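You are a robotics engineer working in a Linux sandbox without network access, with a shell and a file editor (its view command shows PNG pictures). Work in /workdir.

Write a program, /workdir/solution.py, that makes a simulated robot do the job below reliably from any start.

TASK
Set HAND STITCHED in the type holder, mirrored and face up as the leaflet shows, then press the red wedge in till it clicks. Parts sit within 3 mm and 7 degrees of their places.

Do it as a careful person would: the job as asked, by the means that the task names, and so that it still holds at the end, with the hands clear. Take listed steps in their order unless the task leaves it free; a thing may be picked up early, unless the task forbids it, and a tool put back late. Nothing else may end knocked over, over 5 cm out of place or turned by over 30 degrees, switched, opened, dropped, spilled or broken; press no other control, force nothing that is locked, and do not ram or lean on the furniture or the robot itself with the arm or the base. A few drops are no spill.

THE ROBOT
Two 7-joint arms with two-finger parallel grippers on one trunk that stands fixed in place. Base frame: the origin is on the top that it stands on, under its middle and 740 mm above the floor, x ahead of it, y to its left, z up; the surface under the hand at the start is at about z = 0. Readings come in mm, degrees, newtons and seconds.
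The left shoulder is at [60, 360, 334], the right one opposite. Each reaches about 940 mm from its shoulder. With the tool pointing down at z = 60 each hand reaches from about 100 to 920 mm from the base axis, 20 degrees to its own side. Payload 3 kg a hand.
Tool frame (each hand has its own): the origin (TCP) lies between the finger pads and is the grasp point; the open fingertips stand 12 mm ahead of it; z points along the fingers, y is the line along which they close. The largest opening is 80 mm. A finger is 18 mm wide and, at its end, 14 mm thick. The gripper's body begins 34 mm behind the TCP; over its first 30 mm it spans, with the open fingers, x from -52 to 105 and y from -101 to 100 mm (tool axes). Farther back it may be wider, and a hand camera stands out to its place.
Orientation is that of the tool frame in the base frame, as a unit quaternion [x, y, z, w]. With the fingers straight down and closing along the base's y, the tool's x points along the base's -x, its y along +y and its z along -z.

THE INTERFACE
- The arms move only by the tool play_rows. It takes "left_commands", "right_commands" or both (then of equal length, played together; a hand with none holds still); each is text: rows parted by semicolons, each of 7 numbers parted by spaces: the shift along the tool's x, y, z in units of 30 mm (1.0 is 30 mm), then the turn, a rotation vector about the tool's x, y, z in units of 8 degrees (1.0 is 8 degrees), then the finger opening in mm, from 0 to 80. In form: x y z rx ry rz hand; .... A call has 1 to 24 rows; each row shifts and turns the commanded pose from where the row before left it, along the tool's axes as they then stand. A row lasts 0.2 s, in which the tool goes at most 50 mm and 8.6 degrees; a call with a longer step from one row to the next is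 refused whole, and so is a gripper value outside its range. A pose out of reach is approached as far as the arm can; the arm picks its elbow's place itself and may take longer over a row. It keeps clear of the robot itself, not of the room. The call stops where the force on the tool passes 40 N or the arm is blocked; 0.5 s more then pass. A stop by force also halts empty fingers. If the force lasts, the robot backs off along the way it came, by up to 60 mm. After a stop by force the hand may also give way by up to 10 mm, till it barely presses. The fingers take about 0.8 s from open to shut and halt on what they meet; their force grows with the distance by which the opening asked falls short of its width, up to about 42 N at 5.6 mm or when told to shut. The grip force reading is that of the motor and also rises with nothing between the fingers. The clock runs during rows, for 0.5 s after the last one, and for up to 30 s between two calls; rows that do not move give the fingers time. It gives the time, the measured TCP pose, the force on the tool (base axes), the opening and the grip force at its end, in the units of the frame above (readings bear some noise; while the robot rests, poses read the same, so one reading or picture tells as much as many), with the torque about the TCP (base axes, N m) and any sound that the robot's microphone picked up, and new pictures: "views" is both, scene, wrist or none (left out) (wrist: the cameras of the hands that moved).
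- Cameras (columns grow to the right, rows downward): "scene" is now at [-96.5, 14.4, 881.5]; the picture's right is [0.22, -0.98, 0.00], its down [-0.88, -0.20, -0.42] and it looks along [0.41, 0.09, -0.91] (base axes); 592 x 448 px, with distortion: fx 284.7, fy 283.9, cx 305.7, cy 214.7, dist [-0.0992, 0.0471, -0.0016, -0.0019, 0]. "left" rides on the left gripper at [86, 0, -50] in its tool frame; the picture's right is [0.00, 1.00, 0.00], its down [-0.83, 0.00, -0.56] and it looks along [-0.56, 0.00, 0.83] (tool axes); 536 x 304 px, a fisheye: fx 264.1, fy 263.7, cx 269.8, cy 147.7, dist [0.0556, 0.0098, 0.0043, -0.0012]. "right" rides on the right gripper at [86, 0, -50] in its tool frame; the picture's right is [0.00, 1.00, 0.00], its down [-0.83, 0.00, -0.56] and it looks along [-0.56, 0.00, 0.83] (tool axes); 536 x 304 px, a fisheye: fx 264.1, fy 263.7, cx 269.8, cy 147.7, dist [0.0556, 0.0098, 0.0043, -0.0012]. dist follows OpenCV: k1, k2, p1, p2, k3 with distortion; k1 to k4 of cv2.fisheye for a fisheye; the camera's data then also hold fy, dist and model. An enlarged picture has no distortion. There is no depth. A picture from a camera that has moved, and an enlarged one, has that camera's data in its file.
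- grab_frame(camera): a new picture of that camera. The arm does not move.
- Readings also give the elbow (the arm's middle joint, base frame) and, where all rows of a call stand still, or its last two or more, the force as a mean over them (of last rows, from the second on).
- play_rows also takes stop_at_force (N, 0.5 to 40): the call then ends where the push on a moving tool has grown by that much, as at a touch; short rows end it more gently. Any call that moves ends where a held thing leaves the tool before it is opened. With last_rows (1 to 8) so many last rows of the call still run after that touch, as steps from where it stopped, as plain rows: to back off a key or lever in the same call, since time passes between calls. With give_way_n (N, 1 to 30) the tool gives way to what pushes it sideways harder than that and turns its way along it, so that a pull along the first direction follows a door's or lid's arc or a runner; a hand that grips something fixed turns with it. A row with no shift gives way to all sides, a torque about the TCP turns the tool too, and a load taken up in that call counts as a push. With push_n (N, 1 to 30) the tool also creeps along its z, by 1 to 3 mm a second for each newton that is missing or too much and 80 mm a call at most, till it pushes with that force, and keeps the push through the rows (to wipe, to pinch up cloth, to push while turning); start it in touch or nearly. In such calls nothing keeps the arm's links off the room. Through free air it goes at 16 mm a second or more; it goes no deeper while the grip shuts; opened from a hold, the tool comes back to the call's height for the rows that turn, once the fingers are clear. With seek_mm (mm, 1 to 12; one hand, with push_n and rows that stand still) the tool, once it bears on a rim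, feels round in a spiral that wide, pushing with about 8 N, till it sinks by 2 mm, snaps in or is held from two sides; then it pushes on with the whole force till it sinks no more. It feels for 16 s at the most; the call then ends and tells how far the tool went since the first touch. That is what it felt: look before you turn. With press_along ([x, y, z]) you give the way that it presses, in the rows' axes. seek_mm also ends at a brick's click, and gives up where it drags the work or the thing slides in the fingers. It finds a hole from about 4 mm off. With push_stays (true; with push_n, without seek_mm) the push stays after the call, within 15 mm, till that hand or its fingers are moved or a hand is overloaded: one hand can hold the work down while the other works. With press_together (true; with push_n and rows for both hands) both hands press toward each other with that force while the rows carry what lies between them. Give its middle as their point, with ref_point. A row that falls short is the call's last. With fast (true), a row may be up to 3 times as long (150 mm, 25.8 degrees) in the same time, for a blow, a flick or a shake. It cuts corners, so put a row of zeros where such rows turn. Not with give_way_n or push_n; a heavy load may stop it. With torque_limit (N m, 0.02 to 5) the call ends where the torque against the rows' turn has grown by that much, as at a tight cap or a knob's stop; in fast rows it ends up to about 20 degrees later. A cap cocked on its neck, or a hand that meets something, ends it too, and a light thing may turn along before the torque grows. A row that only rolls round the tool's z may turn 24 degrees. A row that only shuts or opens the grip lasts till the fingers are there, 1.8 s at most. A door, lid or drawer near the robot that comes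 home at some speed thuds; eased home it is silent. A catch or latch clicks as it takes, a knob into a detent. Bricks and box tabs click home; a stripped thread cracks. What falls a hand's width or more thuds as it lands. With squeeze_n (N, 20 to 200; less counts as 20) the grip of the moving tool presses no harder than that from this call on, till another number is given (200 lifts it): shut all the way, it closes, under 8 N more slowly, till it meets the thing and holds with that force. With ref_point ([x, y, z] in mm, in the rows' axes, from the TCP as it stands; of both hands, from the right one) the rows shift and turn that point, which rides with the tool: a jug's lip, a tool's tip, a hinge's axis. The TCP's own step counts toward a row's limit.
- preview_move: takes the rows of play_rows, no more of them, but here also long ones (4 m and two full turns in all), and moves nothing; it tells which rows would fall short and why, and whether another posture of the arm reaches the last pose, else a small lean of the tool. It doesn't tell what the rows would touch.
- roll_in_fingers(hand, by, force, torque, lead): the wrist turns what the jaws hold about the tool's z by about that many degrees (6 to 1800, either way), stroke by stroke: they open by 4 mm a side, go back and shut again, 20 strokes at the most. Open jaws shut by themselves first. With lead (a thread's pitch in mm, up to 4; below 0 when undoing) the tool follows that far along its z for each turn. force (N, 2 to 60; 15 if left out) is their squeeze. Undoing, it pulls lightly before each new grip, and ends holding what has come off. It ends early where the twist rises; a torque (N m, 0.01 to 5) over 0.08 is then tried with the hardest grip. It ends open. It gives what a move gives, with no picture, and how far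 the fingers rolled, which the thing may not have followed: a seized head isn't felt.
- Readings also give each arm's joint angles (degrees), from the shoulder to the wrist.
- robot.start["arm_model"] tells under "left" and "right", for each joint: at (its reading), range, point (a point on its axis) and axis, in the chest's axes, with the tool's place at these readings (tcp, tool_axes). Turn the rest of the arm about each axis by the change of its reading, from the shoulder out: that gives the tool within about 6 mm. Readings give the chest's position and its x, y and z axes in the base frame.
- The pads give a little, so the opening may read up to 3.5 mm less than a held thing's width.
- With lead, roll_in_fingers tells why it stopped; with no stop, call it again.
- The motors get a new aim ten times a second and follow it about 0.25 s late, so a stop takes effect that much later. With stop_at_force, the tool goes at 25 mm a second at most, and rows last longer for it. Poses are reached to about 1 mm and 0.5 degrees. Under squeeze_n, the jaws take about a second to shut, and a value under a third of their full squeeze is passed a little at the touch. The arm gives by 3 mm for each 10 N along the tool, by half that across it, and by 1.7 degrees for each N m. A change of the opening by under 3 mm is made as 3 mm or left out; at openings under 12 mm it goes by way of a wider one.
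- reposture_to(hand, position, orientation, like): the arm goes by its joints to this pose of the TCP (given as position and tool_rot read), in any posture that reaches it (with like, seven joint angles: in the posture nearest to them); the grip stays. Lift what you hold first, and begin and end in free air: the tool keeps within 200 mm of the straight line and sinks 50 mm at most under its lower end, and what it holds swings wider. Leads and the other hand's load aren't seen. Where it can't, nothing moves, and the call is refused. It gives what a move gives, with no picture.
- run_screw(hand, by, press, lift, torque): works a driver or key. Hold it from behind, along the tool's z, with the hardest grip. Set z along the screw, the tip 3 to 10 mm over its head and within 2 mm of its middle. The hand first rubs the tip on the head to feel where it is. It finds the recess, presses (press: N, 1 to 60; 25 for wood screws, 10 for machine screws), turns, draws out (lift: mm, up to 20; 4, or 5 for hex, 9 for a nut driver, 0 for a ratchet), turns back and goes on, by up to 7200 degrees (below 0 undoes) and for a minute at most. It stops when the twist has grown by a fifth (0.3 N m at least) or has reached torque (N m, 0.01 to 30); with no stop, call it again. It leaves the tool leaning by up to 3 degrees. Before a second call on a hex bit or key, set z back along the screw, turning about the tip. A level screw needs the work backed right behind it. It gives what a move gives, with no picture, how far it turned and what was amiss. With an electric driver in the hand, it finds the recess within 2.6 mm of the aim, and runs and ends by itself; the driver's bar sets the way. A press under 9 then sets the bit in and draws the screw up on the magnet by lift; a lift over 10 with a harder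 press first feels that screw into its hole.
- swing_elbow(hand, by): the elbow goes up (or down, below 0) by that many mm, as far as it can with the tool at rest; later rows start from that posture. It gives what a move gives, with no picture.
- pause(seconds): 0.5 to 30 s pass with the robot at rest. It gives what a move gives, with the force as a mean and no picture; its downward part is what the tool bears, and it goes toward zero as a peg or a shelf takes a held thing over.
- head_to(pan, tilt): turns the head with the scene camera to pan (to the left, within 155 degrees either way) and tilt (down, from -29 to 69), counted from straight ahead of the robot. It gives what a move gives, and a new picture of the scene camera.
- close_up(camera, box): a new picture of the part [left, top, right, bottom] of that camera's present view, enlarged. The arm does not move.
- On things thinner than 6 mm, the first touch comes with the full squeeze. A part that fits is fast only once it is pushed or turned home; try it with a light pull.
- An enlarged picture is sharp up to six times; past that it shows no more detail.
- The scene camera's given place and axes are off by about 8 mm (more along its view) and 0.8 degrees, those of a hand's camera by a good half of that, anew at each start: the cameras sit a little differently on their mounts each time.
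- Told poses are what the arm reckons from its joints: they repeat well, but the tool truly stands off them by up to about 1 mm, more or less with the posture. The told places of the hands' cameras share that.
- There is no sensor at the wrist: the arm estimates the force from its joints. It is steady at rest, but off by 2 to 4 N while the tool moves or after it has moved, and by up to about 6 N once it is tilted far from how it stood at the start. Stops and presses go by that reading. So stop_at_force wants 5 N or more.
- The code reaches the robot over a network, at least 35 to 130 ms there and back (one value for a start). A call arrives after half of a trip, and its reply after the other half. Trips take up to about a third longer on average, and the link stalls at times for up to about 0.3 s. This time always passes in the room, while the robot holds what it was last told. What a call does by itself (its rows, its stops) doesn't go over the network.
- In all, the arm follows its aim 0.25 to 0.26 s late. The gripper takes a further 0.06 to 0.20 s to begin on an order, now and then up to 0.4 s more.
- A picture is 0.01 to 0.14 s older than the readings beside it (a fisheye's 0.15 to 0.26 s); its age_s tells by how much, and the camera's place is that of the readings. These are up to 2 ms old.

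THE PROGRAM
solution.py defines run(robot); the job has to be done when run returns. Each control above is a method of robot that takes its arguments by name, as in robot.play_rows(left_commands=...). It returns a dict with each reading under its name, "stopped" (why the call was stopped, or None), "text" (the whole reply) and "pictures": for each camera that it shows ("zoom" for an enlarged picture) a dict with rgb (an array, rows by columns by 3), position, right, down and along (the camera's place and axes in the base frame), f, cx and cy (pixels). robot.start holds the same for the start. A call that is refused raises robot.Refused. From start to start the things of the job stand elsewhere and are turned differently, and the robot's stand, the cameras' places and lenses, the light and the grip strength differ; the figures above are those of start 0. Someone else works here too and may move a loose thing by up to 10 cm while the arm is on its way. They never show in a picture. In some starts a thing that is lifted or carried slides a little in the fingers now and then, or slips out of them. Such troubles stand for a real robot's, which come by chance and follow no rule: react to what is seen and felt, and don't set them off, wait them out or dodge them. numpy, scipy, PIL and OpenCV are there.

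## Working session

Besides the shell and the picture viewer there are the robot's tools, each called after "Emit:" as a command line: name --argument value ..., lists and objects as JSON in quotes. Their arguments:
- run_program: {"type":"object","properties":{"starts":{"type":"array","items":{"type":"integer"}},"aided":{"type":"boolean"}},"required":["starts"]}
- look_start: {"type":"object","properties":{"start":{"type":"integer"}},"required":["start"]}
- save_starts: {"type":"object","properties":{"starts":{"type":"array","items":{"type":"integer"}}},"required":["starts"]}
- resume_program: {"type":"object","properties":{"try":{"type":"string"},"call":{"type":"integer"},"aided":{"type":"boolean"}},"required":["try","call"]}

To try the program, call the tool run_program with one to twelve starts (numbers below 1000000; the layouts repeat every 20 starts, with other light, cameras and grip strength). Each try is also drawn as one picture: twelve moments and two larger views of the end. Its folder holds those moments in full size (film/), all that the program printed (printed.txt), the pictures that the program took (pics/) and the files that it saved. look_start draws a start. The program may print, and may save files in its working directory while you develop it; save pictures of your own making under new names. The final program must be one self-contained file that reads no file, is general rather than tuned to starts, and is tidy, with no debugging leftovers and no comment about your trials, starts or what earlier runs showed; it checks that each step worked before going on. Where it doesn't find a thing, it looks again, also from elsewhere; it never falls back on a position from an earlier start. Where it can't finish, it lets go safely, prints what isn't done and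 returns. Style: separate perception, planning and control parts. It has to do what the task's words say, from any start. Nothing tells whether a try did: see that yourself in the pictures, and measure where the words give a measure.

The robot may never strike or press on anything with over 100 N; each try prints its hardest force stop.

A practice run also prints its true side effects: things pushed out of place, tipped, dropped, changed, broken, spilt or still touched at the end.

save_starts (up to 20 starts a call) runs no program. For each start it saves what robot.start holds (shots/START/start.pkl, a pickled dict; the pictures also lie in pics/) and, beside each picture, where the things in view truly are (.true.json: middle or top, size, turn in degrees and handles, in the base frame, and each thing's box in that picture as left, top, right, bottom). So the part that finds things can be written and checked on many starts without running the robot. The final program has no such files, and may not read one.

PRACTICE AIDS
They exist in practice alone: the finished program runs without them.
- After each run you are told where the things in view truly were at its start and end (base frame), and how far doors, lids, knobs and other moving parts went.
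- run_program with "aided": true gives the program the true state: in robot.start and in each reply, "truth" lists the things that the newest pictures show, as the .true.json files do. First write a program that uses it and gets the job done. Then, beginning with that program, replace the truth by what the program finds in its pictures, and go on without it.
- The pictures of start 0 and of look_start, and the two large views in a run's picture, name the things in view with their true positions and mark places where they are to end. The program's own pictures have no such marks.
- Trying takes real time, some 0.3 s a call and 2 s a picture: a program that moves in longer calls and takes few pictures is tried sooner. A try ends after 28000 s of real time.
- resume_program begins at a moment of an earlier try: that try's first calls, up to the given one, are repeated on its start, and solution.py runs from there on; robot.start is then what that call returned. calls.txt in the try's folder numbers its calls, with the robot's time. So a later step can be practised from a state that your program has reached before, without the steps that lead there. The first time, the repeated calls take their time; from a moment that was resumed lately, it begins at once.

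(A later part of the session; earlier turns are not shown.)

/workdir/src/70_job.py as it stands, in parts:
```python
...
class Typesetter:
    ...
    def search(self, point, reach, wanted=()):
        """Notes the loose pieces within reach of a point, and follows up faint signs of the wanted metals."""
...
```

View /workdir/v.png

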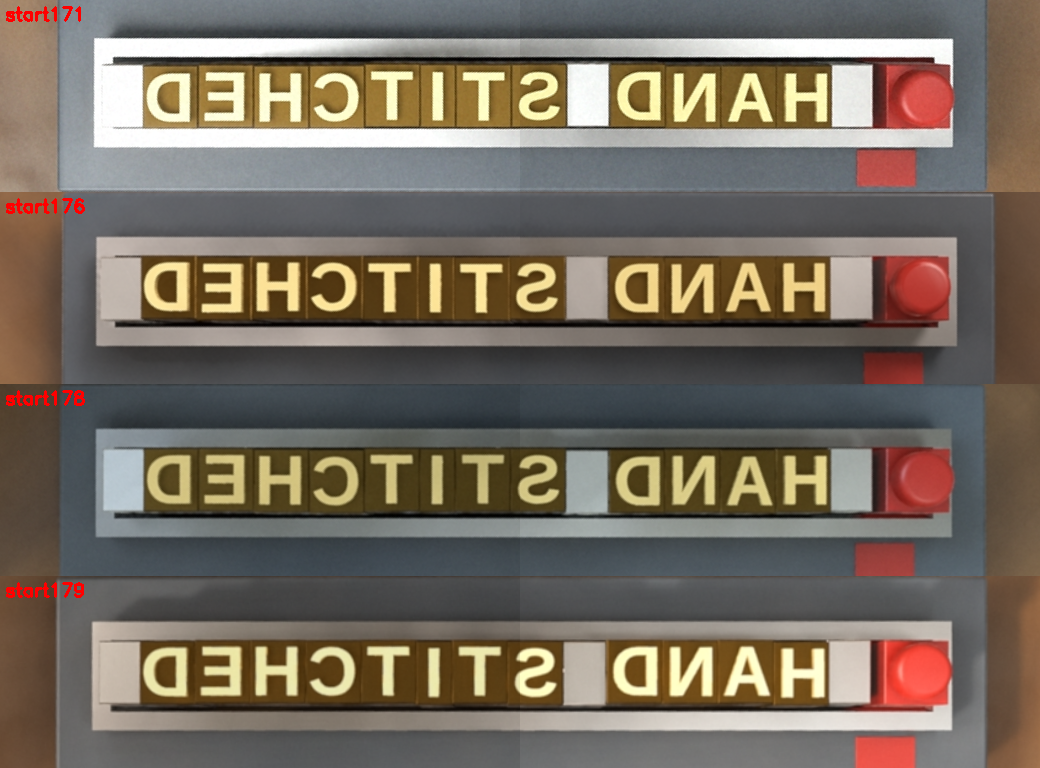

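```bash
cd /workdir && f=runs/026_start176/out.txt; n=$(grep -n TROUBLE $f | head -1 | cut -d: -f1); sed -n "$((n-14)),$((n+12))p" $f | sed -E 's/z\[[^]]*\]//g; s/  +/ /g' | cut -c1-230; echo ======; f=runs/026_start179/out.txt; for n in $(grep -n "TROUBLE.*short" $f | cut -d: -f1); do sed -n "$((n-10)),$((n+5))p" $f | sed -E 's/z\[[^]]*\]//g; s/  +/ /g' | cut -c1-230; echo ---; done
```

```text
 640.7 #366 move right 0 err [0. 0. 0. 0. 0. 0.] F [-0.9 0.3 0.8] gap 23.9 q [ 60 30 3 126 -4 24 -74] 
 642.1 #367 move right [[302.4 132.1 88.2] h140.2 l0.0] 1 err [-0.1 0.1 -0.4 0. 0.1 -0.3] F [ 0. -0.2 1.4] gap 23.9 q [ 59 24 4 127 -4 29 -74] 
 642.1 #368 find_set v84 13 nominal 71.0 => <H [70. 0.5 26.7] h0.0 m0.93> (0.0s)
 642.1 #368 PLAN 14 Carry(4.90 right <_ [310.7 463.3 14.9] h89.0 m0.91> [[309.9 460.4 24.1] h-93.5 l25.0] -> [[293. 259.8 19.1] h-3.5 l25.0] False) (0.9s)
 647.8 #369 move right [[303.9 438.1 72.1] h-93.5 l25.0] 5 err [-26.5 1.5 -14.7 2.6 -25.6 12.7] F [0.8 0.8 1.9] gap 23.9 q [ 68 80 16 27 -17 74 -179] 
 650.3 #370 move right [[303.9 438.1 72.1] h-93.5 l25.0] 1 err [-0.6 -0.2 0.6 -0.1 -0. 0.4] F [ 0.7 -2.1 2.1] gap 23.9 q [ 54 68 28 65 -42 30 -175] 
 650.3 #371 find_again v85 <_ [310.7 463.3 14.9] h89.0 m0.91> => <_ [310. 464.1 14.9] h89.4 m0.80> (0.0s)
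 650.3 #371 find_pieces v85 => () (0.0s)
 654.1 #372 move right [[309.2 461.1 24.1] h-93.2 l25.0] 6 9.0 err [-0.4 -0.2 0.7 0. -0. 0.3] F [ 1.5 -1.7 1.7] gap 23.9 q [ 59 82 29 45 -39 34 -181] 
 655.7 #373 move right 0 err [0. 0. 0. 0. 0. 0.] F [ 1.5 -2.2 1.9] gap 15.0 q [ 59 82 29 45 -39 34 -182] 
 656.9 #374 move right [[309.2 461.1 56.1] h-93.2 l25.0] 1 err [-0.1 0.4 0.9 0.2 0.1 -0.2] F [ 0.6 -0.2 0.7] gap 15.0 q [ 58 77 30 50 -39 35 -181] 
 659.0 #376 move right [[293. 259.8 50.3] h-3.5 l25.0] 5 err [ -1.6 201.2 -7.5 -35.5 -7.7 86. ] F [ 0.2 -0.3 1.2] gap 15.0 q [ 65 86 29 26 -32 54 -185] 
 664.0 #378 move right [[293. 259.8 50.3] h-3.5 l25.0] 1 err [ -0.4 109.9 -4.1 56.1 0.4 -134.1] F [-0.3 0.4 0. ] gap 15.0 q [ 69 80 25 30 -43 84 -57] 
 665.5 #379 move right [[293. 259.8 50.3] h-3.5 l25.0] 1 err [ -0.4 110.5 -5. 56.1 0.4 -134.1] F [-1. 0.9 0.9] gap 15.0 q [ 69 82 27 27 -45 86 -58] stopped in row 1 (left hand): the arm was blocked (arm near the other arm); the co
 665.5 #379 TROUBLE the right arm was stopped: stopped in row 1 (left hand): the arm was blocked (arm near the other arm); the commanded pose is now the measured one
 666.7 #380 move right [[302.3 369.9 75. ] h141.8 l20.9] 1 err [-0.2 0.8 -0.1 0. 0. 0. ] F [-1.3 0.1 0.5] gap 15.0 q [ 67 77 28 34 -46 85 -56] 
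 668.5 #381 move right [[288.9 262.8 50.3] h111.8 l25.1] 3 err [-0.3 0. 0.2 0.3 0. -0.1] F [-1.9 0.8 -0.6] gap 15.0 q [ 54 58 28 75 -40 77 -19] 
 671.1 #382 move right [[288.9 262.8 17.8] h111.8 l25.1] 6 6.0 err [-0.3 0.3 0.1 0.3 0. -0.1] F [-1.7 0.7 1.2] gap 15.0 q [ 55 61 27 74 -40 75 -19] 
 672.8 #383 move right 0 err [0. 0. 0. 0. 0. 0.] F [-1.6 1.1 0.2] gap 24.1 q [ 55 61 27 73 -40 76 -18] 
 674.2 #384 move right [[288.9 262.8 65.8] h111.8 l25.1] 1 err [ 0.5 0.2 -0.1 -0.2 -0.1 0.1] F [-3.3 1.3 0.5] gap 24.1 q [ 53 57 30 76 -40 79 -19] 
 675.8 #385 move right [[288.9 262.6 200. ] h111.8 l25.0] 2 err [-0.3 0.3 -0. -0.2 -0. 0.1] F [-1.7 0.3 -0.2] gap 24.1 q [ 52 46 33 75 -35 90 -23] 
 678.9 #386 reposture_to None [ -1. -38. 0. 120. 0. 98. -0.]
 680.5 #387 reposture_to None [-21. -25. -0. 145. -10. 86. -18.]
 681.3 #388 move left [[329.3 500. 313.1] h-0.0 l28.0] 1 err [-0.1 0. 0.1 -0.1 -0.2 0.2] F [-1.2 -0.7 0.2] gap 79.6 q [-21 -25 0 145 -10 86 -18] 
 683.1 #390 reposture_to None [ 9. -33. 1. 151. 5. 90. 9.]
 683.9 #391 move left [[309.3 295. 313.1] h-0.0 l28.0] 1 err [-0.2 -0.2 0.1 0.2 0. -0.2] F [-1. 1.5 -0.8] gap 79.6 q [ 9 -33 1 151 6 90 9] 
 685.7 #393 reposture_to None [ 42. -19. 4. 140. 3. 79. 4.]
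======
 454.7 #262 move left [[298.8 161.3 76. ] h103.4 l-0.0] 3 err [-0. 0.1 -0.7 -0. 0. -0.1] F [0.6 0. 1.2] gap 24.1 q [ 126 -2 -90 171 -13 9 -208] 
 454.7 #263 find_again v68 <A [298.2 163.9 15.8] h-76.6 m0.96> => <A [298.5 163.2 15.8] h-76.8 m0.86> (0.0s)
 454.7 #263 find_pieces v68 => () (0.0s)
 458.8 #264 move left [[299.2 160.5 28. ] h103.2 l-0.0] 6 9.0 err [-0.1 -0.1 -0.1 0. 0. 0.1] F [0.8 0.9 0.7] gap 24.1 q [ 158 -23 -137 160 -80 16 -159] 
 460.4 #265 move left 0 err [0. 0. 0. 0. 0. 0.] F [0.9 0.9 0.7] gap 15.2 q [ 158 -23 -137 160 -80 16 -159] 
 461.6 #266 TROUBLE a piece slipped out of the fingers
 461.6 #266 move left [[299.2 160.5 60. ] h103.2 l-0.0] 1 err [-0. 0.3 5. 0. 0. 0.1] F [-0.6 1.1 -0.3] gap 0.0 q [ 144 -18 -122 164 -68 17 -169] exc 
 462.4 #267 move left [[298.9 160.5 75. ] h103.1 l0.0] 1 err [-0.2 -0.1 20. 0. 0. 0. ] F [-0.5 1.2 -0.3] gap 0.0 q [ 144 -18 -122 164 -68 17 -169] 
 463.2 #268 move left [[298.9 160.5 75. ] h103.1 l0.0] 1 err [-0.1 -0.1 20. 0. 0. 0. ] F [-0.5 1.2 -0.3] gap 0.0 q [ 144 -18 -122 164 -68 17 -169] 
 464.1 #269 move left [[298.9 160.5 75. ] h103.1 l0.0] 1 err [-0.1 -0.1 20. 0. 0. 0. ] F [-0.6 1.2 -0.3] gap 0.0 q [ 144 -18 -122 164 -68 17 -169] 
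 464.1 #269 TROUBLE the left arm falls short
 464.9 #270 move left [[351.7 116.6 200. ] h103.1 l0.0] 2 err [-54.8 41.3 145. 0. 0. 0. ] F [-0.6 1.2 -0.3] gap 0.0 q [ 144 -18 -122 164 -68 17 -169] 
 469.8 #271 reposture_to None [ -1. -38. 0. 120. 0. 98. -0.]
 471.3 #272 reposture_to None [-20. -25. -1. 145. -10. 87. -18.]
 473.0 #273 move left [[329.3 500. 313.1] h-0.0 l28.0] 1 err [-0.2 0.2 -0.2 0.1 0.1 -0.2] F [1.6 1.5 1.6] gap 79.9 q [-20 -25 -1 145 -10 87 -18] 
 474.8 #275 reposture_to None [ 10. -33. 1. 151. 5. 90. 9.]
---
 782.2 #435 move left [[ 322.2 -252.6 69.8] h-46.9 l-0.0] 3 err [ 0.2 0.3 0.3 -0.1 0. 0.2] F [ 1.4 -0.5 0.7] gap 25.2 q [ 21 61 56 95 -59 58 51] 
 782.2 #436 find_again v107 <# [ 329.7 -260.5 12.4] h-46.9 m0.92> => <# [ 330.5 -260.6 12.4] h-47.1 m0.89> (0.0s)
 782.2 #436 find_pieces v107 => () (0.0s)
 784.0 #437 move left [[ 323. -252.6 69.8] h-47.1 l-30.0] 1 err [-0.4 -0.1 -0.3 -0.1 -0.1 -0.2] F [-0.1 1.1 1.3] gap 25.2 q [ 23 51 45 108 -98 33 88] 
 787.4 #438 move left [[ 323. -252.6 21.8] h-47.1 l-30.0] 6 9.0 err [-0.1 -0.2 0.5 -0.1 0. -0.1] F [-0.2 -0.1 1.5] gap 25.2 q [ 26 56 42 105 -104 32 92] 
 789.0 #439 move left 0 err [0. 0. 0. 0. 0. 0.] F [-0.2 -0.2 1.6] gap 15.2 q [ 26 56 42 105 -104 32 92] 
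 790.2 #440 move left [[ 323. -252.6 53.8] h-47.1 l-30.0] 1 err [ 0.3 -0.4 -0.4 -0.1 0. -0.1] F [-0.2 1.1 -0.3] gap 15.2 q [ 25 52 44 107 -100 33 90] 
 800.0 #443 move left [[ 337.1 -258.3 60.9] h13.1 l50.0] 5 err [ 0.9 2.3 2.8 17. -44.9 -33.5] F [ 0.6 0.2 -0.2] gap 15.2 q [ 9 99 88 93 -97 86 -209] 
 807.4 #445 move left [[ 337.1 -258.3 60.9] h13.1 l50.0] 1 err [ 0.9 0.8 0.1 -68.7 -10.8 74.2] F [ 1.1 1. -0.3] gap 15.2 q [ 58 89 65 22 -73 116 -11] 
 808.3 #446 move left [[ 337.1 -258.3 60.9] h13.1 l50.0] 1 err [ 1.4 2.2 0.9 -67.8 -10.9 73.1] F [0.5 0.5 0.7] gap 15.2 q [ 57 88 63 24 -70 116 -9] 
 808.3 #446 TROUBLE the left arm falls short
 809.4 #447 move left [[ 335.1 -256.6 75. ] h-86.3 l35.5] 1 err [ 0.1 0.1 -0.9 0.1 -0.1 0. ] F [-0.2 0.5 0.5] gap 15.2 q [ 54 84 58 31 -64 115 -7] 
 811.1 #448 swing_elbow None [ 62. 75. 21. 35. -28. 107. -12.]
 812.5 #449 move left [[ 290.4 -166.9 55.9] h-86.3 l50.0] 3 err [ 1.2 0.7 -0.6 0. -0. -0.1] F [ 0.4 -0.5 1.4] gap 15.2 q [ 57 62 22 68 -27 105 -4] 
 815.3 #450 move left [[ 290.4 -166.9 23.4] h-86.3 l50.0] 6 6.0 err [ 0.7 0.8 -0.2 0. -0. -0.1] F [ 0.7 -0.1 1.1] gap 15.2 q [ 58 66 21 65 -28 103 -4] 
 816.9 #451 move left 0 err [0. 0. 0. 0. 0. 0.] F [ 0.7 -0.1 1.2] gap 24.4 q [ 58 66 21 65 -28 103 -4] 
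---
```

```bash
cd /workdir && grep -rhi "short" runs/025_start16/out.txt runs/025_start16/printed.txt | head -5 | cut -c1-600; cat > dev/t_roll.py <<'E'
import re,glob,numpy as np,sys
rows=[]
for f in sorted(glob.glob('/workdir/runs/02[2346-9]*/out.txt')+glob.glob('/workdir/runs/03*/out.txt')):
    for l in open(f):
        m=re.search(r'#(\d+)\s+move (\w+) \[\[(.*?)\] h(\S+) l(\S+)\] (\d+) (\S*) ?err \[(.*?)\].*q \[(.*?)\]',l)
        if not m: continue
        p=np.array(m[3].split(),float); s=1 if m[2]=='left' else -1
        b=np.degrees(np.arctan2(p[1]-360*s,p[0]-60)); rho=(-s*(b-float(m[4]))+45+180)%360-180-45
        e=np.array(m[8].split(),float); q=np.array(m[9].split(),int)
        rows.append((f.split('/')[-2],int(m[1]),m[2],p,np.hypot(p[1]-360*s,p[0]-60),rho,float(m[5]),m[7],e,q))
print(len(rows))
print('big errors')
for r in rows:
    if np.abs(r[8]).max()>4 and not r[7]: print(r[0][4:],r[1],r[2],r[3].round(),f'r{r[4]:.0f} rho{r[5]:.0f} lean{r[6]:.0f}',r[8].round(),r[9])
print('picks near roll limits')
for r in rows:
    if r[7] in('9.0','12.0','6.0') and r[3][2]<39.9 and abs(r[5]+45)>148: print(r[0][4:],r[1],r[2],f'r{r[4]:.0f} rho{r[5]:.0f} lean{r[6]:.0f}',r[9])
E
python dev/t_roll.py | sed -E 's/  +/ /g; s/\. / /g' | head -150
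```

```text
['stopped', 'text', 'right hand would fall short', 'truth', 'pictures']
right hand would fall short: row 14, 15, 16, 17, 18, 19, 20, 21, 22, 23 (row 14: the arm would meet the robot's body; short by 7.0 mm and 0.0 degrees; no clear posture reaches the last pose from here)
['stopped', 'text', 'left hand would fall short', 'truth', 'pictures']
left hand would fall short: row 14, 15, 16, 17, 18, 19, 20, 21, 22, 23 (row 14: the arm would meet the robot's body; short by 7.0 mm and 0.0 degrees; no clear posture reaches the last pose from here)
7517
big errors
start121 376 right [310 220 54.] r632 rho-56 lean-0 [-220 -50 -4 5 -3 -59.] [ 60 77 40 45 -42 62 -92]
start121 512 right [287 221 51.] r624 rho-84 lean25 [ -89 -183 -48 31 -10 -117.] [ 68 85 29 23 -30 69 -195]
start121 818 right [215 129 53.] r513 rho-89 lean-0 [-0 -1 -5 0 0 0.] [ 64 24 7 134 -8 22 -83]
start121 819 right [215 129 52.] r513 rho-89 lean-0 [-0 -1 -6 0 0 0.] [ 64 24 7 134 -8 22 -83]
start121 820 right [215 129 51.] r513 rho-89 lean-0 [-0 -1 -7 0 0 0.] [ 64 24 7 134 -8 22 -83]
start121 821 right [215 129 50.] r513 rho-89 lean-0 [-0 -1 -8 0 0 0.] [ 64 24 7 134 -8 22 -83]
start121 822 right [215 129 49.] r513 rho-89 lean-0 [-0 -1 -8 0 0 0.] [ 64 24 7 134 -8 22 -83]
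start123 162 left [386 -64 54.] r535 rho-84 lean-0 [-32 12 -2 -0 -0 12.] [ 60 28 -5 126 5 25 -97]
start123 1157 right [415 103 53.] r584 rho-133 lean-0 [ 0 -0 -5 0 0 -0.] [ 34 34 18 118 -19 31 -120]
start123 1158 right [415 103 52.] r584 rho-133 lean-0 [ 0 -0 -6 0 0 -0.] [ 34 33 18 118 -20 31 -120]
start123 1159 right [415 103 51.] r584 rho-133 lean-0 [ 1 -1 -7 0 0 -0.] [ 34 34 18 118 -20 31 -120]
start123 1160 right [415 103 50.] r584 rho-133 lean-0 [ 1 -1 -8 0 0 -0.] [ 34 34 18 118 -20 31 -120]
start123 1161 right [415 103 49.] r584 rho-133 lean-0 [ 0 -0 -8 -0 0 -0.] [ 34 34 18 118 -20 31 -120]
start127 341 right [217 154 53.] r538 rho-4 lean-0 [-0 -0 -4 -0 0 -0.] [ 66 27 6 129 -6 25 0]
start127 342 right [217 154 52.] r538 rho-4 lean-0 [-1 0 -6 -0 0 -0.] [ 66 27 6 129 -6 25 0]
start127 343 right [217 154 51.] r538 rho-4 lean-0 [-1 -0 -7 -0 0 -0.] [ 66 27 6 129 -6 25 0]
start127 344 right [217 154 50.] r538 rho-4 lean-0 [-1 0 -6 -0 0 -0.] [ 66 27 6 129 -6 25 0]
start128 243 left [370 100 54.] r405 rho-80 lean-0 [-152 60 -2 -0 -0 33.] [ 57 24 -1 135 2 21 -98]
start128 531 left [257 -35 75.] r442 rho78 lean-0 [ -34 -126 10 0 -0 75.] [ 68 29 -5 122 6 28 -2]
start141 215 right [310 220 54.] r632 rho-55 lean-0 [-222 -47 -4 8 -5 -60.] [ 60 73 34 52 -36 55 -92]
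start141 424 right [215 129 53.] r513 rho-88 lean-0 [ 0 -1 -5 0 0 0.] [ 40 28 29 132 -32 26 -66]
start141 425 right [215 129 52.] r513 rho-88 lean-0 [ 0 -1 -5 0 0 0.] [ 40 28 29 132 -32 26 -66]
start142 367 right [179 70 53.] r446 rho-22 lean-0 [-1 -0 -5 0 -0 0.] [ 70 18 4 146 -5 16 -18]
start142 368 right [179 70 52.] r446 rho-22 lean-0 [-1 -1 -6 0 -0 0.] [ 70 18 4 146 -4 16 -19]
start142 369 right [179 70 51.] r446 rho-22 lean-0 [-1 -0 -6 0 -0 0.] [ 70 18 4 146 -5 16 -19]
start143 340 left [292 90 75.] r356 rho-125 lean-0 [ 18 151 7 -0 0 13.] [ 58 20 0 138 0 21 -130]
start143 561 left [415 102 53.] r439 rho42 lean-0 [-0 -0 -4 -0 0 0.] [ 57 18 -17 147 19 16 28]
start143 562 left [415 102 52.] r439 rho42 lean-0 [-0 -0 -4 -0 0 0.] [ 57 18 -17 147 19 16 28]
start144 284 right [347 397 75.] r809 rho-120 lean-0 [ -1 3 -1 -12 0 2.] [ 64 82 22 25 -22 75 -114]
start144 363 right [218 170 53.] r553 rho-74 lean-0 [-0 -0 -4 -0 0 -0.] [ 66 28 7 126 -7 26 -69]
start144 364 right [218 170 52.] r553 rho-74 lean-0 [-0 -1 -6 0 -0 -0.] [ 66 28 7 126 -7 26 -69]
start144 365 right [218 170 51.] r553 rho-74 lean-0 [-0 -0 -6 0 -0 -0.] [ 66 28 7 126 -7 26 -69]
start144 366 right [218 170 50.] r553 rho-74 lean-0 [-0 -0 -7 0 0 -0.] [ 66 29 7 126 -7 26 -69]
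start145 449 left [311 41 53.] r406 rho-7 lean-0 [-1 0 -5 -0 -0 -0.] [ 62 14 -9 154 9 12 -13]
start145 450 left [311 41 52.] r406 rho-7 lean-0 [-1 0 -6 -0 -0 -0.] [ 62 14 -9 154 9 12 -14]
start145 451 left [311 41 51.] r406 rho-7 lean-0 [-1 0 -6 -0 -0 -0.] [ 62 14 -9 154 9 12 -14]
start145 452 left [311 41 50.] r406 rho-7 lean-0 [-1 0 -7 -0 -0 -0.] [ 62 14 -8 154 9 12 -14]
start145 453 left [311 41 49.] r406 rho-7 lean-0 [-0 0 -8 -0 -0 -0.] [ 62 14 -8 154 9 12 -14]
start146 119 left [273 49 75.] r377 rho-79 lean-0 [-16 19 1 -0 0 -5.] [ 12 13 38 155 -31 17 -50]
start146 626 left [186 -41 52.] r420 rho-61 lean-0 [-0 1 -4 -0 -0 -0.] [ 61 16 9 151 -11 13 -53]
start147 131 right [403 109 75.] r581 rho67 lean-0 [ 71 172 11 -0 0 -77.] [66 51 -3 82 3 48 -1]
start147 438 right [218 154 53.] r537 rho-4 lean-0 [-0 0 -4 0 -0 -0.] [ 65 27 7 129 -8 25 2]
start147 439 right [218 154 52.] r537 rho-4 lean-0 [-0 0 -5 0 -0 0.] [ 65 27 7 129 -8 24 2]
start147 440 right [218 154 51.] r537 rho-4 lean-0 [-0 0 -6 0 -0 0.] [ 65 27 7 129 -8 24 2]
start147 441 right [218 154 50.] r537 rho-4 lean-0 [-0 0 -6 0 -0 -0.] [ 65 27 7 129 -8 24 2]
start148 447 right [393 1 53.] r491 rho-58 lean-0 [-0 -0 -5 0 -0 -0.] [ 46 22 1 138 -1 20 -57]
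start148 448 right [393 1 52.] r491 rho-58 lean-0 [-0 -0 -4 -0 -0 -0.] [ 46 22 1 138 -1 20 -57]
start149 416 left [251 20 53.] r390 rho-92 lean-0 [-0 0 -4 -0 0 0.] [ 46 13 12 157 -14 11 -82]
start149 417 left [251 20 52.] r390 rho-92 lean-0 [-0 0 -5 -0 0 0.] [ 46 13 12 156 -14 11 -82]
start149 418 left [251 20 51.] r390 rho-92 lean-0 [-0 -0 -6 -0 0 0.] [ 46 13 12 157 -14 11 -82]
start150 342 right [211 36 52.] r423 rho-24 lean-0 [-1 -1 -5 0 0 0.] [ 65 16 3 151 -4 14 -21]
start150 343 right [211 36 51.] r423 rho-24 lean-0 [-1 -1 -6 0 0 0.] [ 65 16 3 151 -4 14 -21]
start150 344 right [211 36 50.] r423 rho-24 lean-0 [-0 -0 -6 0 0 0.] [ 65 16 3 151 -4 14 -21]
start151 113 left [330 80 76.] r389 rho-161 lean-0 [ 63 130 8 -0 -0 -47.] [ 47 22 10 136 -9 23 -96]
start151 319 right [242 357 114.] r740 rho121 lean-0 [-26 27 -0 -0 0 0.] [ 77 51 -6 73 6 56 115]
start151 320 right [242 357 114.] r740 rho121 lean-0 [-26 27 0 -0 0 -0.] [ 77 51 -6 73 6 56 115]
start151 321 right [242 357 114.] r740 rho121 lean-0 [-26 27 -0 -0 0 -0.] [ 77 51 -6 73 6 56 115]
start151 545 right [206 142 53.] r523 rho-80 lean-0 [-0 -1 -4 0 -0 0.] [ 54 27 18 131 -19 24 -66]
start151 546 right [206 142 52.] r523 rho-80 lean-0 [-0 -1 -5 0 0 0.] [ 54 27 18 131 -19 24 -66]
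start151 547 right [206 142 51.] r523 rho-80 lean-0 [-0 -1 -6 0 0 0.] [ 54 27 18 131 -19 24 -66]
start152 317 left [418 -37 53.] r535 rho-56 lean-0 [-0 1 -4 -0 0 0.] [ 49 26 -1 129 0 24 -56]
start152 318 left [418 -37 52.] r535 rho-56 lean-0 [-0 1 -5 0 0 0.] [ 49 26 -1 129 0 24 -56]
start152 319 left [418 -37 51.] r535 rho-56 lean-0 [-0 0 -5 -0 0 0.] [ 49 26 -1 130 0 24 -56]
start153 343 right [371 155 53.] r602 rho-85 lean-0 [ 0 -1 -5 0 0 -0.] [ 55 34 3 115 -4 31 -82]
start153 344 right [371 155 52.] r602 rho-85 lean-0 [-0 -2 -6 0 0 -0.] [ 56 34 3 115 -4 31 -82]
start153 345 right [371 155 51.] r602 rho-85 lean-0 [-0 -1 -6 0 0 -0.] [ 56 34 3 115 -4 31 -82]
start154 316 left [372 -26 53.] r496 rho-82 lean-0 [ 0 1 -4 -0 0 0.] [ 61 23 -9 137 9 21 -89]
start154 317 left [372 -26 52.] r496 rho-82 lean-0 [ 0 2 -5 -0 0 0.] [ 61 23 -9 137 9 21 -89]
start154 318 left [372 -26 51.] r496 rho-82 lean-0 [ 0 1 -6 -0 0 -0.] [ 61 23 -9 137 9 21 -89]
start155 275 right [361 159 74.] r600 rho-151 lean-0 [ 17 -90 8 0 0 66.] [ 50 42 17 100 -18 40 -68]
start155 487 right [422 195 53.] r663 rho-64 lean-0 [-0 -1 -4 0 0 -0.] [ 53 42 4 100 -4 38 -62]
start155 488 right [422 195 52.] r663 rho-64 lean-0 [-0 -1 -5 0 0 -0.] [ 53 42 4 100 -4 38 -62]
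start155 489 right [422 195 51.] r663 rho-64 lean-0 [-1 -2 -6 0 -0 -0.] [ 53 42 4 100 -4 38 -62]
start155 490 right [422 195 50.] r663 rho-64 lean-0 [-0 -2 -7 0 -0 -0.] [ 53 42 4 100 -4 38 -62]
start155 491 right [422 195 49.] r663 rho-64 lean-0 [-0 -2 -8 0 -0 -0.] [ 53 42 4 100 -4 38 -62]
start155 492 right [422 195 48.] r663 rho-64 lean-0 [-0 -1 -8 0 -0 -0.] [ 53 42 4 100 -4 38 -62]
start156 65 right [145 264 76.] r630 rho-58 lean-0 [ 34 -23 -15 0 -0 -5.] [ 64 35 15 108 -14 38 -58]
start156 66 right [145 264 76.] r630 rho-58 lean-0 [ 34 -23 -15 0 -0 -5.] [ 64 35 15 108 -14 38 -58]
start156 67 right [145 264 76.] r630 rho-58 lean-0 [ 34 -23 -15 0 -0 -5.] [ 64 35 15 108 -14 38 -58]
start156 116 right [145 264 76.] r629 rho-58 lean-0 [ 33 -22 -15 0 -0 -6.] [ 64 35 15 108 -14 38 -58]
start156 117 right [145 264 76.] r629 rho-58 lean-0 [ 32 -22 -14 0 -0 -5.] [ 65 35 15 108 -14 38 -58]
start156 118 right [145 264 76.] r629 rho-58 lean-0 [ 32 -22 -14 0 -0 -5.] [ 65 35 15 108 -14 38 -58]
start156 167 right [146 263 75.] r629 rho-58 lean-0 [ 32 -22 -14 -0 0 -5.] [ 64 35 15 108 -14 39 -58]
start156 168 right [146 263 75.] r629 rho-58 lean-0 [ 32 -22 -14 -0 0 -5.] [ 64 35 15 108 -14 39 -58]
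start156 169 right [146 263 75.] r629 rho-58 lean-0 [ 32 -22 -14 -0 0 -5.] [ 64 35 15 108 -14 39 -58]
start156 218 right [144 264 75.] r630 rho-58 lean-0 [ 32 -22 -14 0 -0 24.] [ 53 38 27 108 -26 41 -22]
start156 219 right [144 264 75.] r630 rho-58 lean-0 [ 32 -22 -14 0 -0 24.] [ 53 38 27 108 -25 41 -22]
start156 220 right [144 264 75.] r630 rho-58 lean-0 [ 32 -22 -14 0 -0 24.] [ 53 38 27 108 -25 41 -22]
start156 270 right [145 264 75.] r629 rho-58 lean-0 [ 34 -24 -16 -0 -0 -6.] [ 64 35 15 108 -14 39 -58]
start156 271 right [145 264 75.] r629 rho-58 lean-0 [ 34 -24 -15 -0 -0 -6.] [ 64 35 15 108 -14 39 -58]
start156 272 right [145 264 75.] r629 rho-58 lean-0 [ 34 -24 -15 -0 -0 -6.] [ 64 35 15 108 -14 39 -58]
start156 321 right [143 265 75.] r631 rho-58 lean-0 [ 33 -22 -15 0 -0 24.] [ 53 38 27 107 -25 41 -21]
start156 322 right [143 265 75.] r631 rho-58 lean-0 [ 33 -23 -15 0 -0 24.] [ 53 38 27 107 -25 41 -21]
start156 323 right [143 265 75.] r631 rho-58 lean-0 [ 33 -23 -15 0 -0 24.] [ 53 38 27 107 -25 41 -21]
start156 372 right [145 264 75.] r630 rho-58 lean-0 [ 30 -22 -15 -0 -0 -5.] [ 61 36 19 108 -18 39 -55]
start156 373 right [145 264 75.] r630 rho-58 lean-0 [ 31 -22 -15 -0 -0 -5.] [ 60 36 19 108 -18 39 -55]
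start156 374 right [145 264 75.] r630 rho-58 lean-0 [ 31 -22 -15 -0 -0 -5.] [ 60 36 19 108 -18 39 -55]
start156 423 right [145 264 75.] r630 rho-58 lean-0 [ 30 -22 -15 -0 0 -5.] [ 61 36 19 108 -18 40 -55]
start156 424 right [145 264 75.] r630 rho-58 lean-0 [ 30 -22 -15 -0 0 -5.] [ 61 36 19 108 -18 40 -55]
start156 425 right [145 264 75.] r630 rho-58 lean-0 [ 30 -22 -15 -0 0 -5.] [ 61 36 19 108 -18 40 -55]
start156 474 right [145 263 76.] r629 rho-58 lean-0 [ 34 -23 -15 -0 -0 -5.] [ 64 35 15 108 -14 39 -58]
start156 475 right [145 263 76.] r629 rho-58 lean-0 [ 33 -23 -15 -0 -0 -5.] [ 64 35 15 108 -14 39 -58]
start156 476 right [145 263 76.] r629 rho-58 lean-0 [ 33 -23 -15 -0 -0 -5.] [ 64 35 15 108 -14 39 -58]
start158 212 left [ 256 -303 114.] r691 rho119 lean-0 [-8 -7 0 -0 0 -0.] [ 71 40 2 92 -1 47 118]
start158 213 left [ 256 -303 114.] r691 rho119 lean-0 [-8 -7 0 -0 0 -0.] [ 71 40 2 92 -1 47 118]
start158 214 left [ 256 -303 114.] r691 rho119 lean-0 [-8 -7 0 -0 0 -0.] [ 71 40 2 92 -1 47 118]
start158 217 left [ 266 -302 200.] r693 rho118 lean0 [-0 0 78 0 0 0.] [ 71 40 2 93 -1 48 118]
start159 252 left [299 160 60.] r311 rho-217 lean-0 [-0 -0 6 -0 -0 -0.] [ 144 -18 -122 164 -68 17 -169]
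start159 256 left [235 -71 75.] r465 rho81 lean-0 [-6 9 1 -0 0 12.] [ 164 -67 -104 138 -84 64 119]
start159 257 left [235 -71 75.] r465 rho81 lean-0 [-8 9 0 -0 0 12.] [ 164 -67 -104 138 -83 64 119]
start159 258 left [235 -71 75.] r465 rho81 lean-0 [-7 9 0 -0 0 12.] [ 164 -67 -104 138 -83 64 119]
start159 262 left [299 160 60.] r311 rho-217 lean-0 [ 8 5 2 -0 0 -11.] [ 119 -61 -104 161 -92 58 -148]
start159 263 left [299 160 60.] r311 rho-217 lean-0 [ 8 5 2 -0 0 -12.] [ 119 -61 -104 161 -92 58 -148]
start159 264 left [299 160 60.] r311 rho-217 lean-0 [ 8 5 2 -0 0 -12.] [ 119 -61 -104 161 -92 58 -148]
start159 265 left [296 151 75.] r315 rho-204 lean0 [-0 -0 17 0 0 0.] [ 119 -61 -104 161 -92 58 -148]
start159 266 left [296 151 75.] r315 rho-204 lean0 [-0 -0 17 0 0 0.] [ 119 -61 -104 161 -92 58 -148]
start159 267 left [296 151 75.] r315 rho-204 lean0 [-0 -0 17 0 0 0.] [ 119 -61 -104 161 -92 58 -148]
start159 268 left [345 108 200.] r380 rho-204 lean0 [-60 25 142 0 0 0.] [ 119 -61 -104 161 -92 58 -148]
start159 408 left [138 579 193.] r233 rho5 lean30 [ 7 -85 4 -4 -30 16.] [-107 -99 74 174 75 101 -43]
start159 412 left [490 550 193.] r470 rho-24 lean30 [305 30 176 22 -23 -72.] [-128 -99 73 174 71 103 -47]
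start159 499 left [299 160 75.] r311 rho-217 lean-0 [-1 0 48 0 0 -0.] [-54 -41 118 159 92 35 82]
start159 499 left [352 116 200.] r380 rho-217 lean-0 [-56 42 173 0 0 -0.] [-54 -41 118 159 92 35 82]
start159 499 left [299 160 75.] r311 rho-217 lean-0 [-1 0 48 0 0 -0.] [-54 -41 118 159 92 35 82]
start159 499 left [299 160 75.] r311 rho-217 lean-0 [-1 0 48 0 0 -0.] [-54 -41 118 159 92 35 82]
start159 499 left [352 116 200.] r380 rho-217 lean-0 [-56 42 173 0 0 -0.] [-54 -41 118 159 92 35 82]
start159 499 left [299 160 75.] r311 rho-217 lean-0 [-1 0 48 0 0 -0.] [-54 -41 118 159 92 35 82]
start159 499 left [299 160 75.] r311 rho-217 lean-0 [-1 0 48 0 0 -0.] [-54 -41 118 159 92 35 82]
start159 499 left [352 116 200.] r380 rho-217 lean-0 [-56 42 173 0 0 -0.] [-54 -41 118 159 92 35 82]
start159 499 left [299 160 75.] r311 rho-217 lean-0 [-1 0 48 0 0 -0.] [-54 -41 118 159 92 35 82]
start159 499 left [299 160 75.] r311 rho-217 lean-0 [-1 0 48 0 0 -0.] [-54 -41 118 159 92 35 82]
start159 499 left [352 116 200.] r380 rho-217 lean-0 [-56 42 173 0 0 -0.] [-54 -41 118 159 92 35 82]
start159 499 left [299 160 75.] r311 rho-217 lean-0 [-1 0 48 0 0 -0.] [-54 -41 118 159 92 35 82]
start159 499 left [299 160 75.] r311 rho-217 lean-0 [-1 0 48 0 0 -0.] [-54 -41 118 159 92 35 82]
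start159 499 left [352 116 200.] r380 rho-217 lean-0 [-56 42 173 0 0 -0.] [-54 -41 118 159 92 35 82]
start159 499 left [299 160 75.] r311 rho-217 lean-0 [-1 0 48 0 0 -0.] [-54 -41 118 159 92 35 82]
start159 499 left [299 160 75.] r311 rho-217 lean-0 [-1 0 48 0 0 -0.] [-54 -41 118 159 92 35 82]
start159 499 left [352 116 200.] r380 rho-217 lean-0 [-56 42 173 0 0 -0.] [-54 -41 118 159 92 35 82]
start159 499 left [299 160 75.] r311 rho-217 lean-0 [-1 0 48 0 0 -0.] [-54 -41 118 159 92 35 82]
start159 499 left [299 160 75.] r311 rho-217 lean-0 [-1 0 48 0 0 -0.] [-54 -41 118 159 92 35 82]
start159 499 left [352 116 200.] r380 rho-217 lean-0 [-56 42 173 0 0 -0.] [-54 -41 118 159 92 35 82]
start159 499 left [299 160 75.] r311 rho-217 lean-0 [-1 0 48 0 0 -0.] [-54 -41 118 159 92 35 82]
start159 499 left [299 160 75.] r311 rho-217 lean-0 [-1 0 48 0 0 -0.] [-54 -41 118 159 92 35 82]
start159 499 left [352 116 200.] r380 rho-217 lean-0 [-56 42 173 0 0 -0.] [-54 -41 118 159 92 35 82]
start160 227 right [321 -8 75.] r438 rho-126 lean-0 [ 2 -44 5 0 0 22.] [ 39 19 15 142 -14 20 -91]
start160 368 left [420 -10 53.] r516 rho-45 lean-0 [-1 0 -4 -0 -0 -0.] [ 51 24 -5 133 5 22 -49]
start160 369 left [420 -10 52.] r516 rho-45 lean-0 [-1 1 -6 -0 -0 -0.] [ 51 24 -5 133 5 22 -49]
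start160 370 left [420 -10 51.] r516 rho-45 lean-0 [-1 1 -6 -0 -0 -0.] [ 51 24 -5 133 5 22 -49]
start160 371 left [420 -10 50.] r516 rho-45 lean-0 [-1 1 -7 -0 -0 -0.] [ 51 24 -5 133 5 22 -49]
```

```bash
cd /workdir && python dev/t_roll.py | sed -n '/picks near/,$p' | sed -E 's/  +/ /g; s/\. / /g' | grep -v "start159" | awk '{r=$5; sub("rho","",r); r+=45; if (r<0) r=-r; print r, $0}' | sort -n -r | head -24; cat dev/probe.py | head -30
```

```text
177 start157 216 right r352 rho-222 lean-0 [ 11 18 13 158 -45 6 -188]
172 start179 264 left r311 rho-217 lean-0 [ 158 -23 -137 160 -80 16 -159]
171 start144 181 right r309 rho-216 lean-0 [ 14 18 23 161 -71 7 -163]
171 start124 171 right r309 rho-216 lean-0 [ 12 18 25 161 -72 8 -162]
168 start157 229 right r318 rho-213 lean-0 [ 20 15 4 164 -50 2 -176]
168 start141 185 right r354 rho-213 lean-0 [ 42 17 8 160 -32 4 -190]
168 start121 346 right r354 rho-213 lean-0 [ 43 17 8 160 -32 4 -190]
162 start155 83 right r320 rho117 lean-0 [ 41 15 -4 164 41 1 86]
162 start151 391 left r465 rho-207 lean-30 [ 61 34 0 121 -14 54 -192]
157 start123 870 right r760 rho-202 lean25 [ 37 70 44 83 -38 26 -190]
156 start155 421 right r806 rho-201 lean25 [ 49 69 30 72 -44 24 -182]
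154 start121 508 right r822 rho-199 lean25 [ 53 72 29 66 -44 26 -181]
149 start176 372 right r858 rho-194 lean25 [ 59 82 29 45 -39 34 -181]
45 picks near roll limits

def run(robot):
    hands = {n: Hand(robot, n) for n in HANDS}
    for h in hands.values(): h.park()
    out = []
    for name, base, sgn in (("right", hands["left"].model.shoulder, 1), ("left", hands["right"].model.shoulder, -1)):
        h = hands[name]
        first = True
        for yaw in range(-180, 180, 30):
            start = tool_pose((330.0, sgn * 180.0, 200.0), yaw)
            if not h.swing_to(start): print(name, yaw, 'no swing'); continue
            for bearing, z in ((-50, 40), (-50, 76), (-20, 40), (-20, 114)):
                d = np.array([np.cos(np.radians(bearing)), sgn * np.sin(np.radians(bearing)), 0])
                path = [tool_pose(base * [1, 1, 0] + d * r + UP * z, yaw) for r in np.linspace(280, 104, 23)]
                part = [h.aim] + path
                rows = [(*difference(a, b) / ROW_UNITS, 24) for a, b in zip(part, part[1:])]
                text = ";".join(" ".join(f"{x:.5f}" for x in row) for row in rows)
                r = robot.preview_move(**{f"{name}_commands": text})
                out.append((name, yaw, bearing, z, r['text']))
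                if first: print(list(r.keys())); print(r['text']); first = False
        h.park()
    pickle.dump(out, open('probe.pkl', 'wb'))
```

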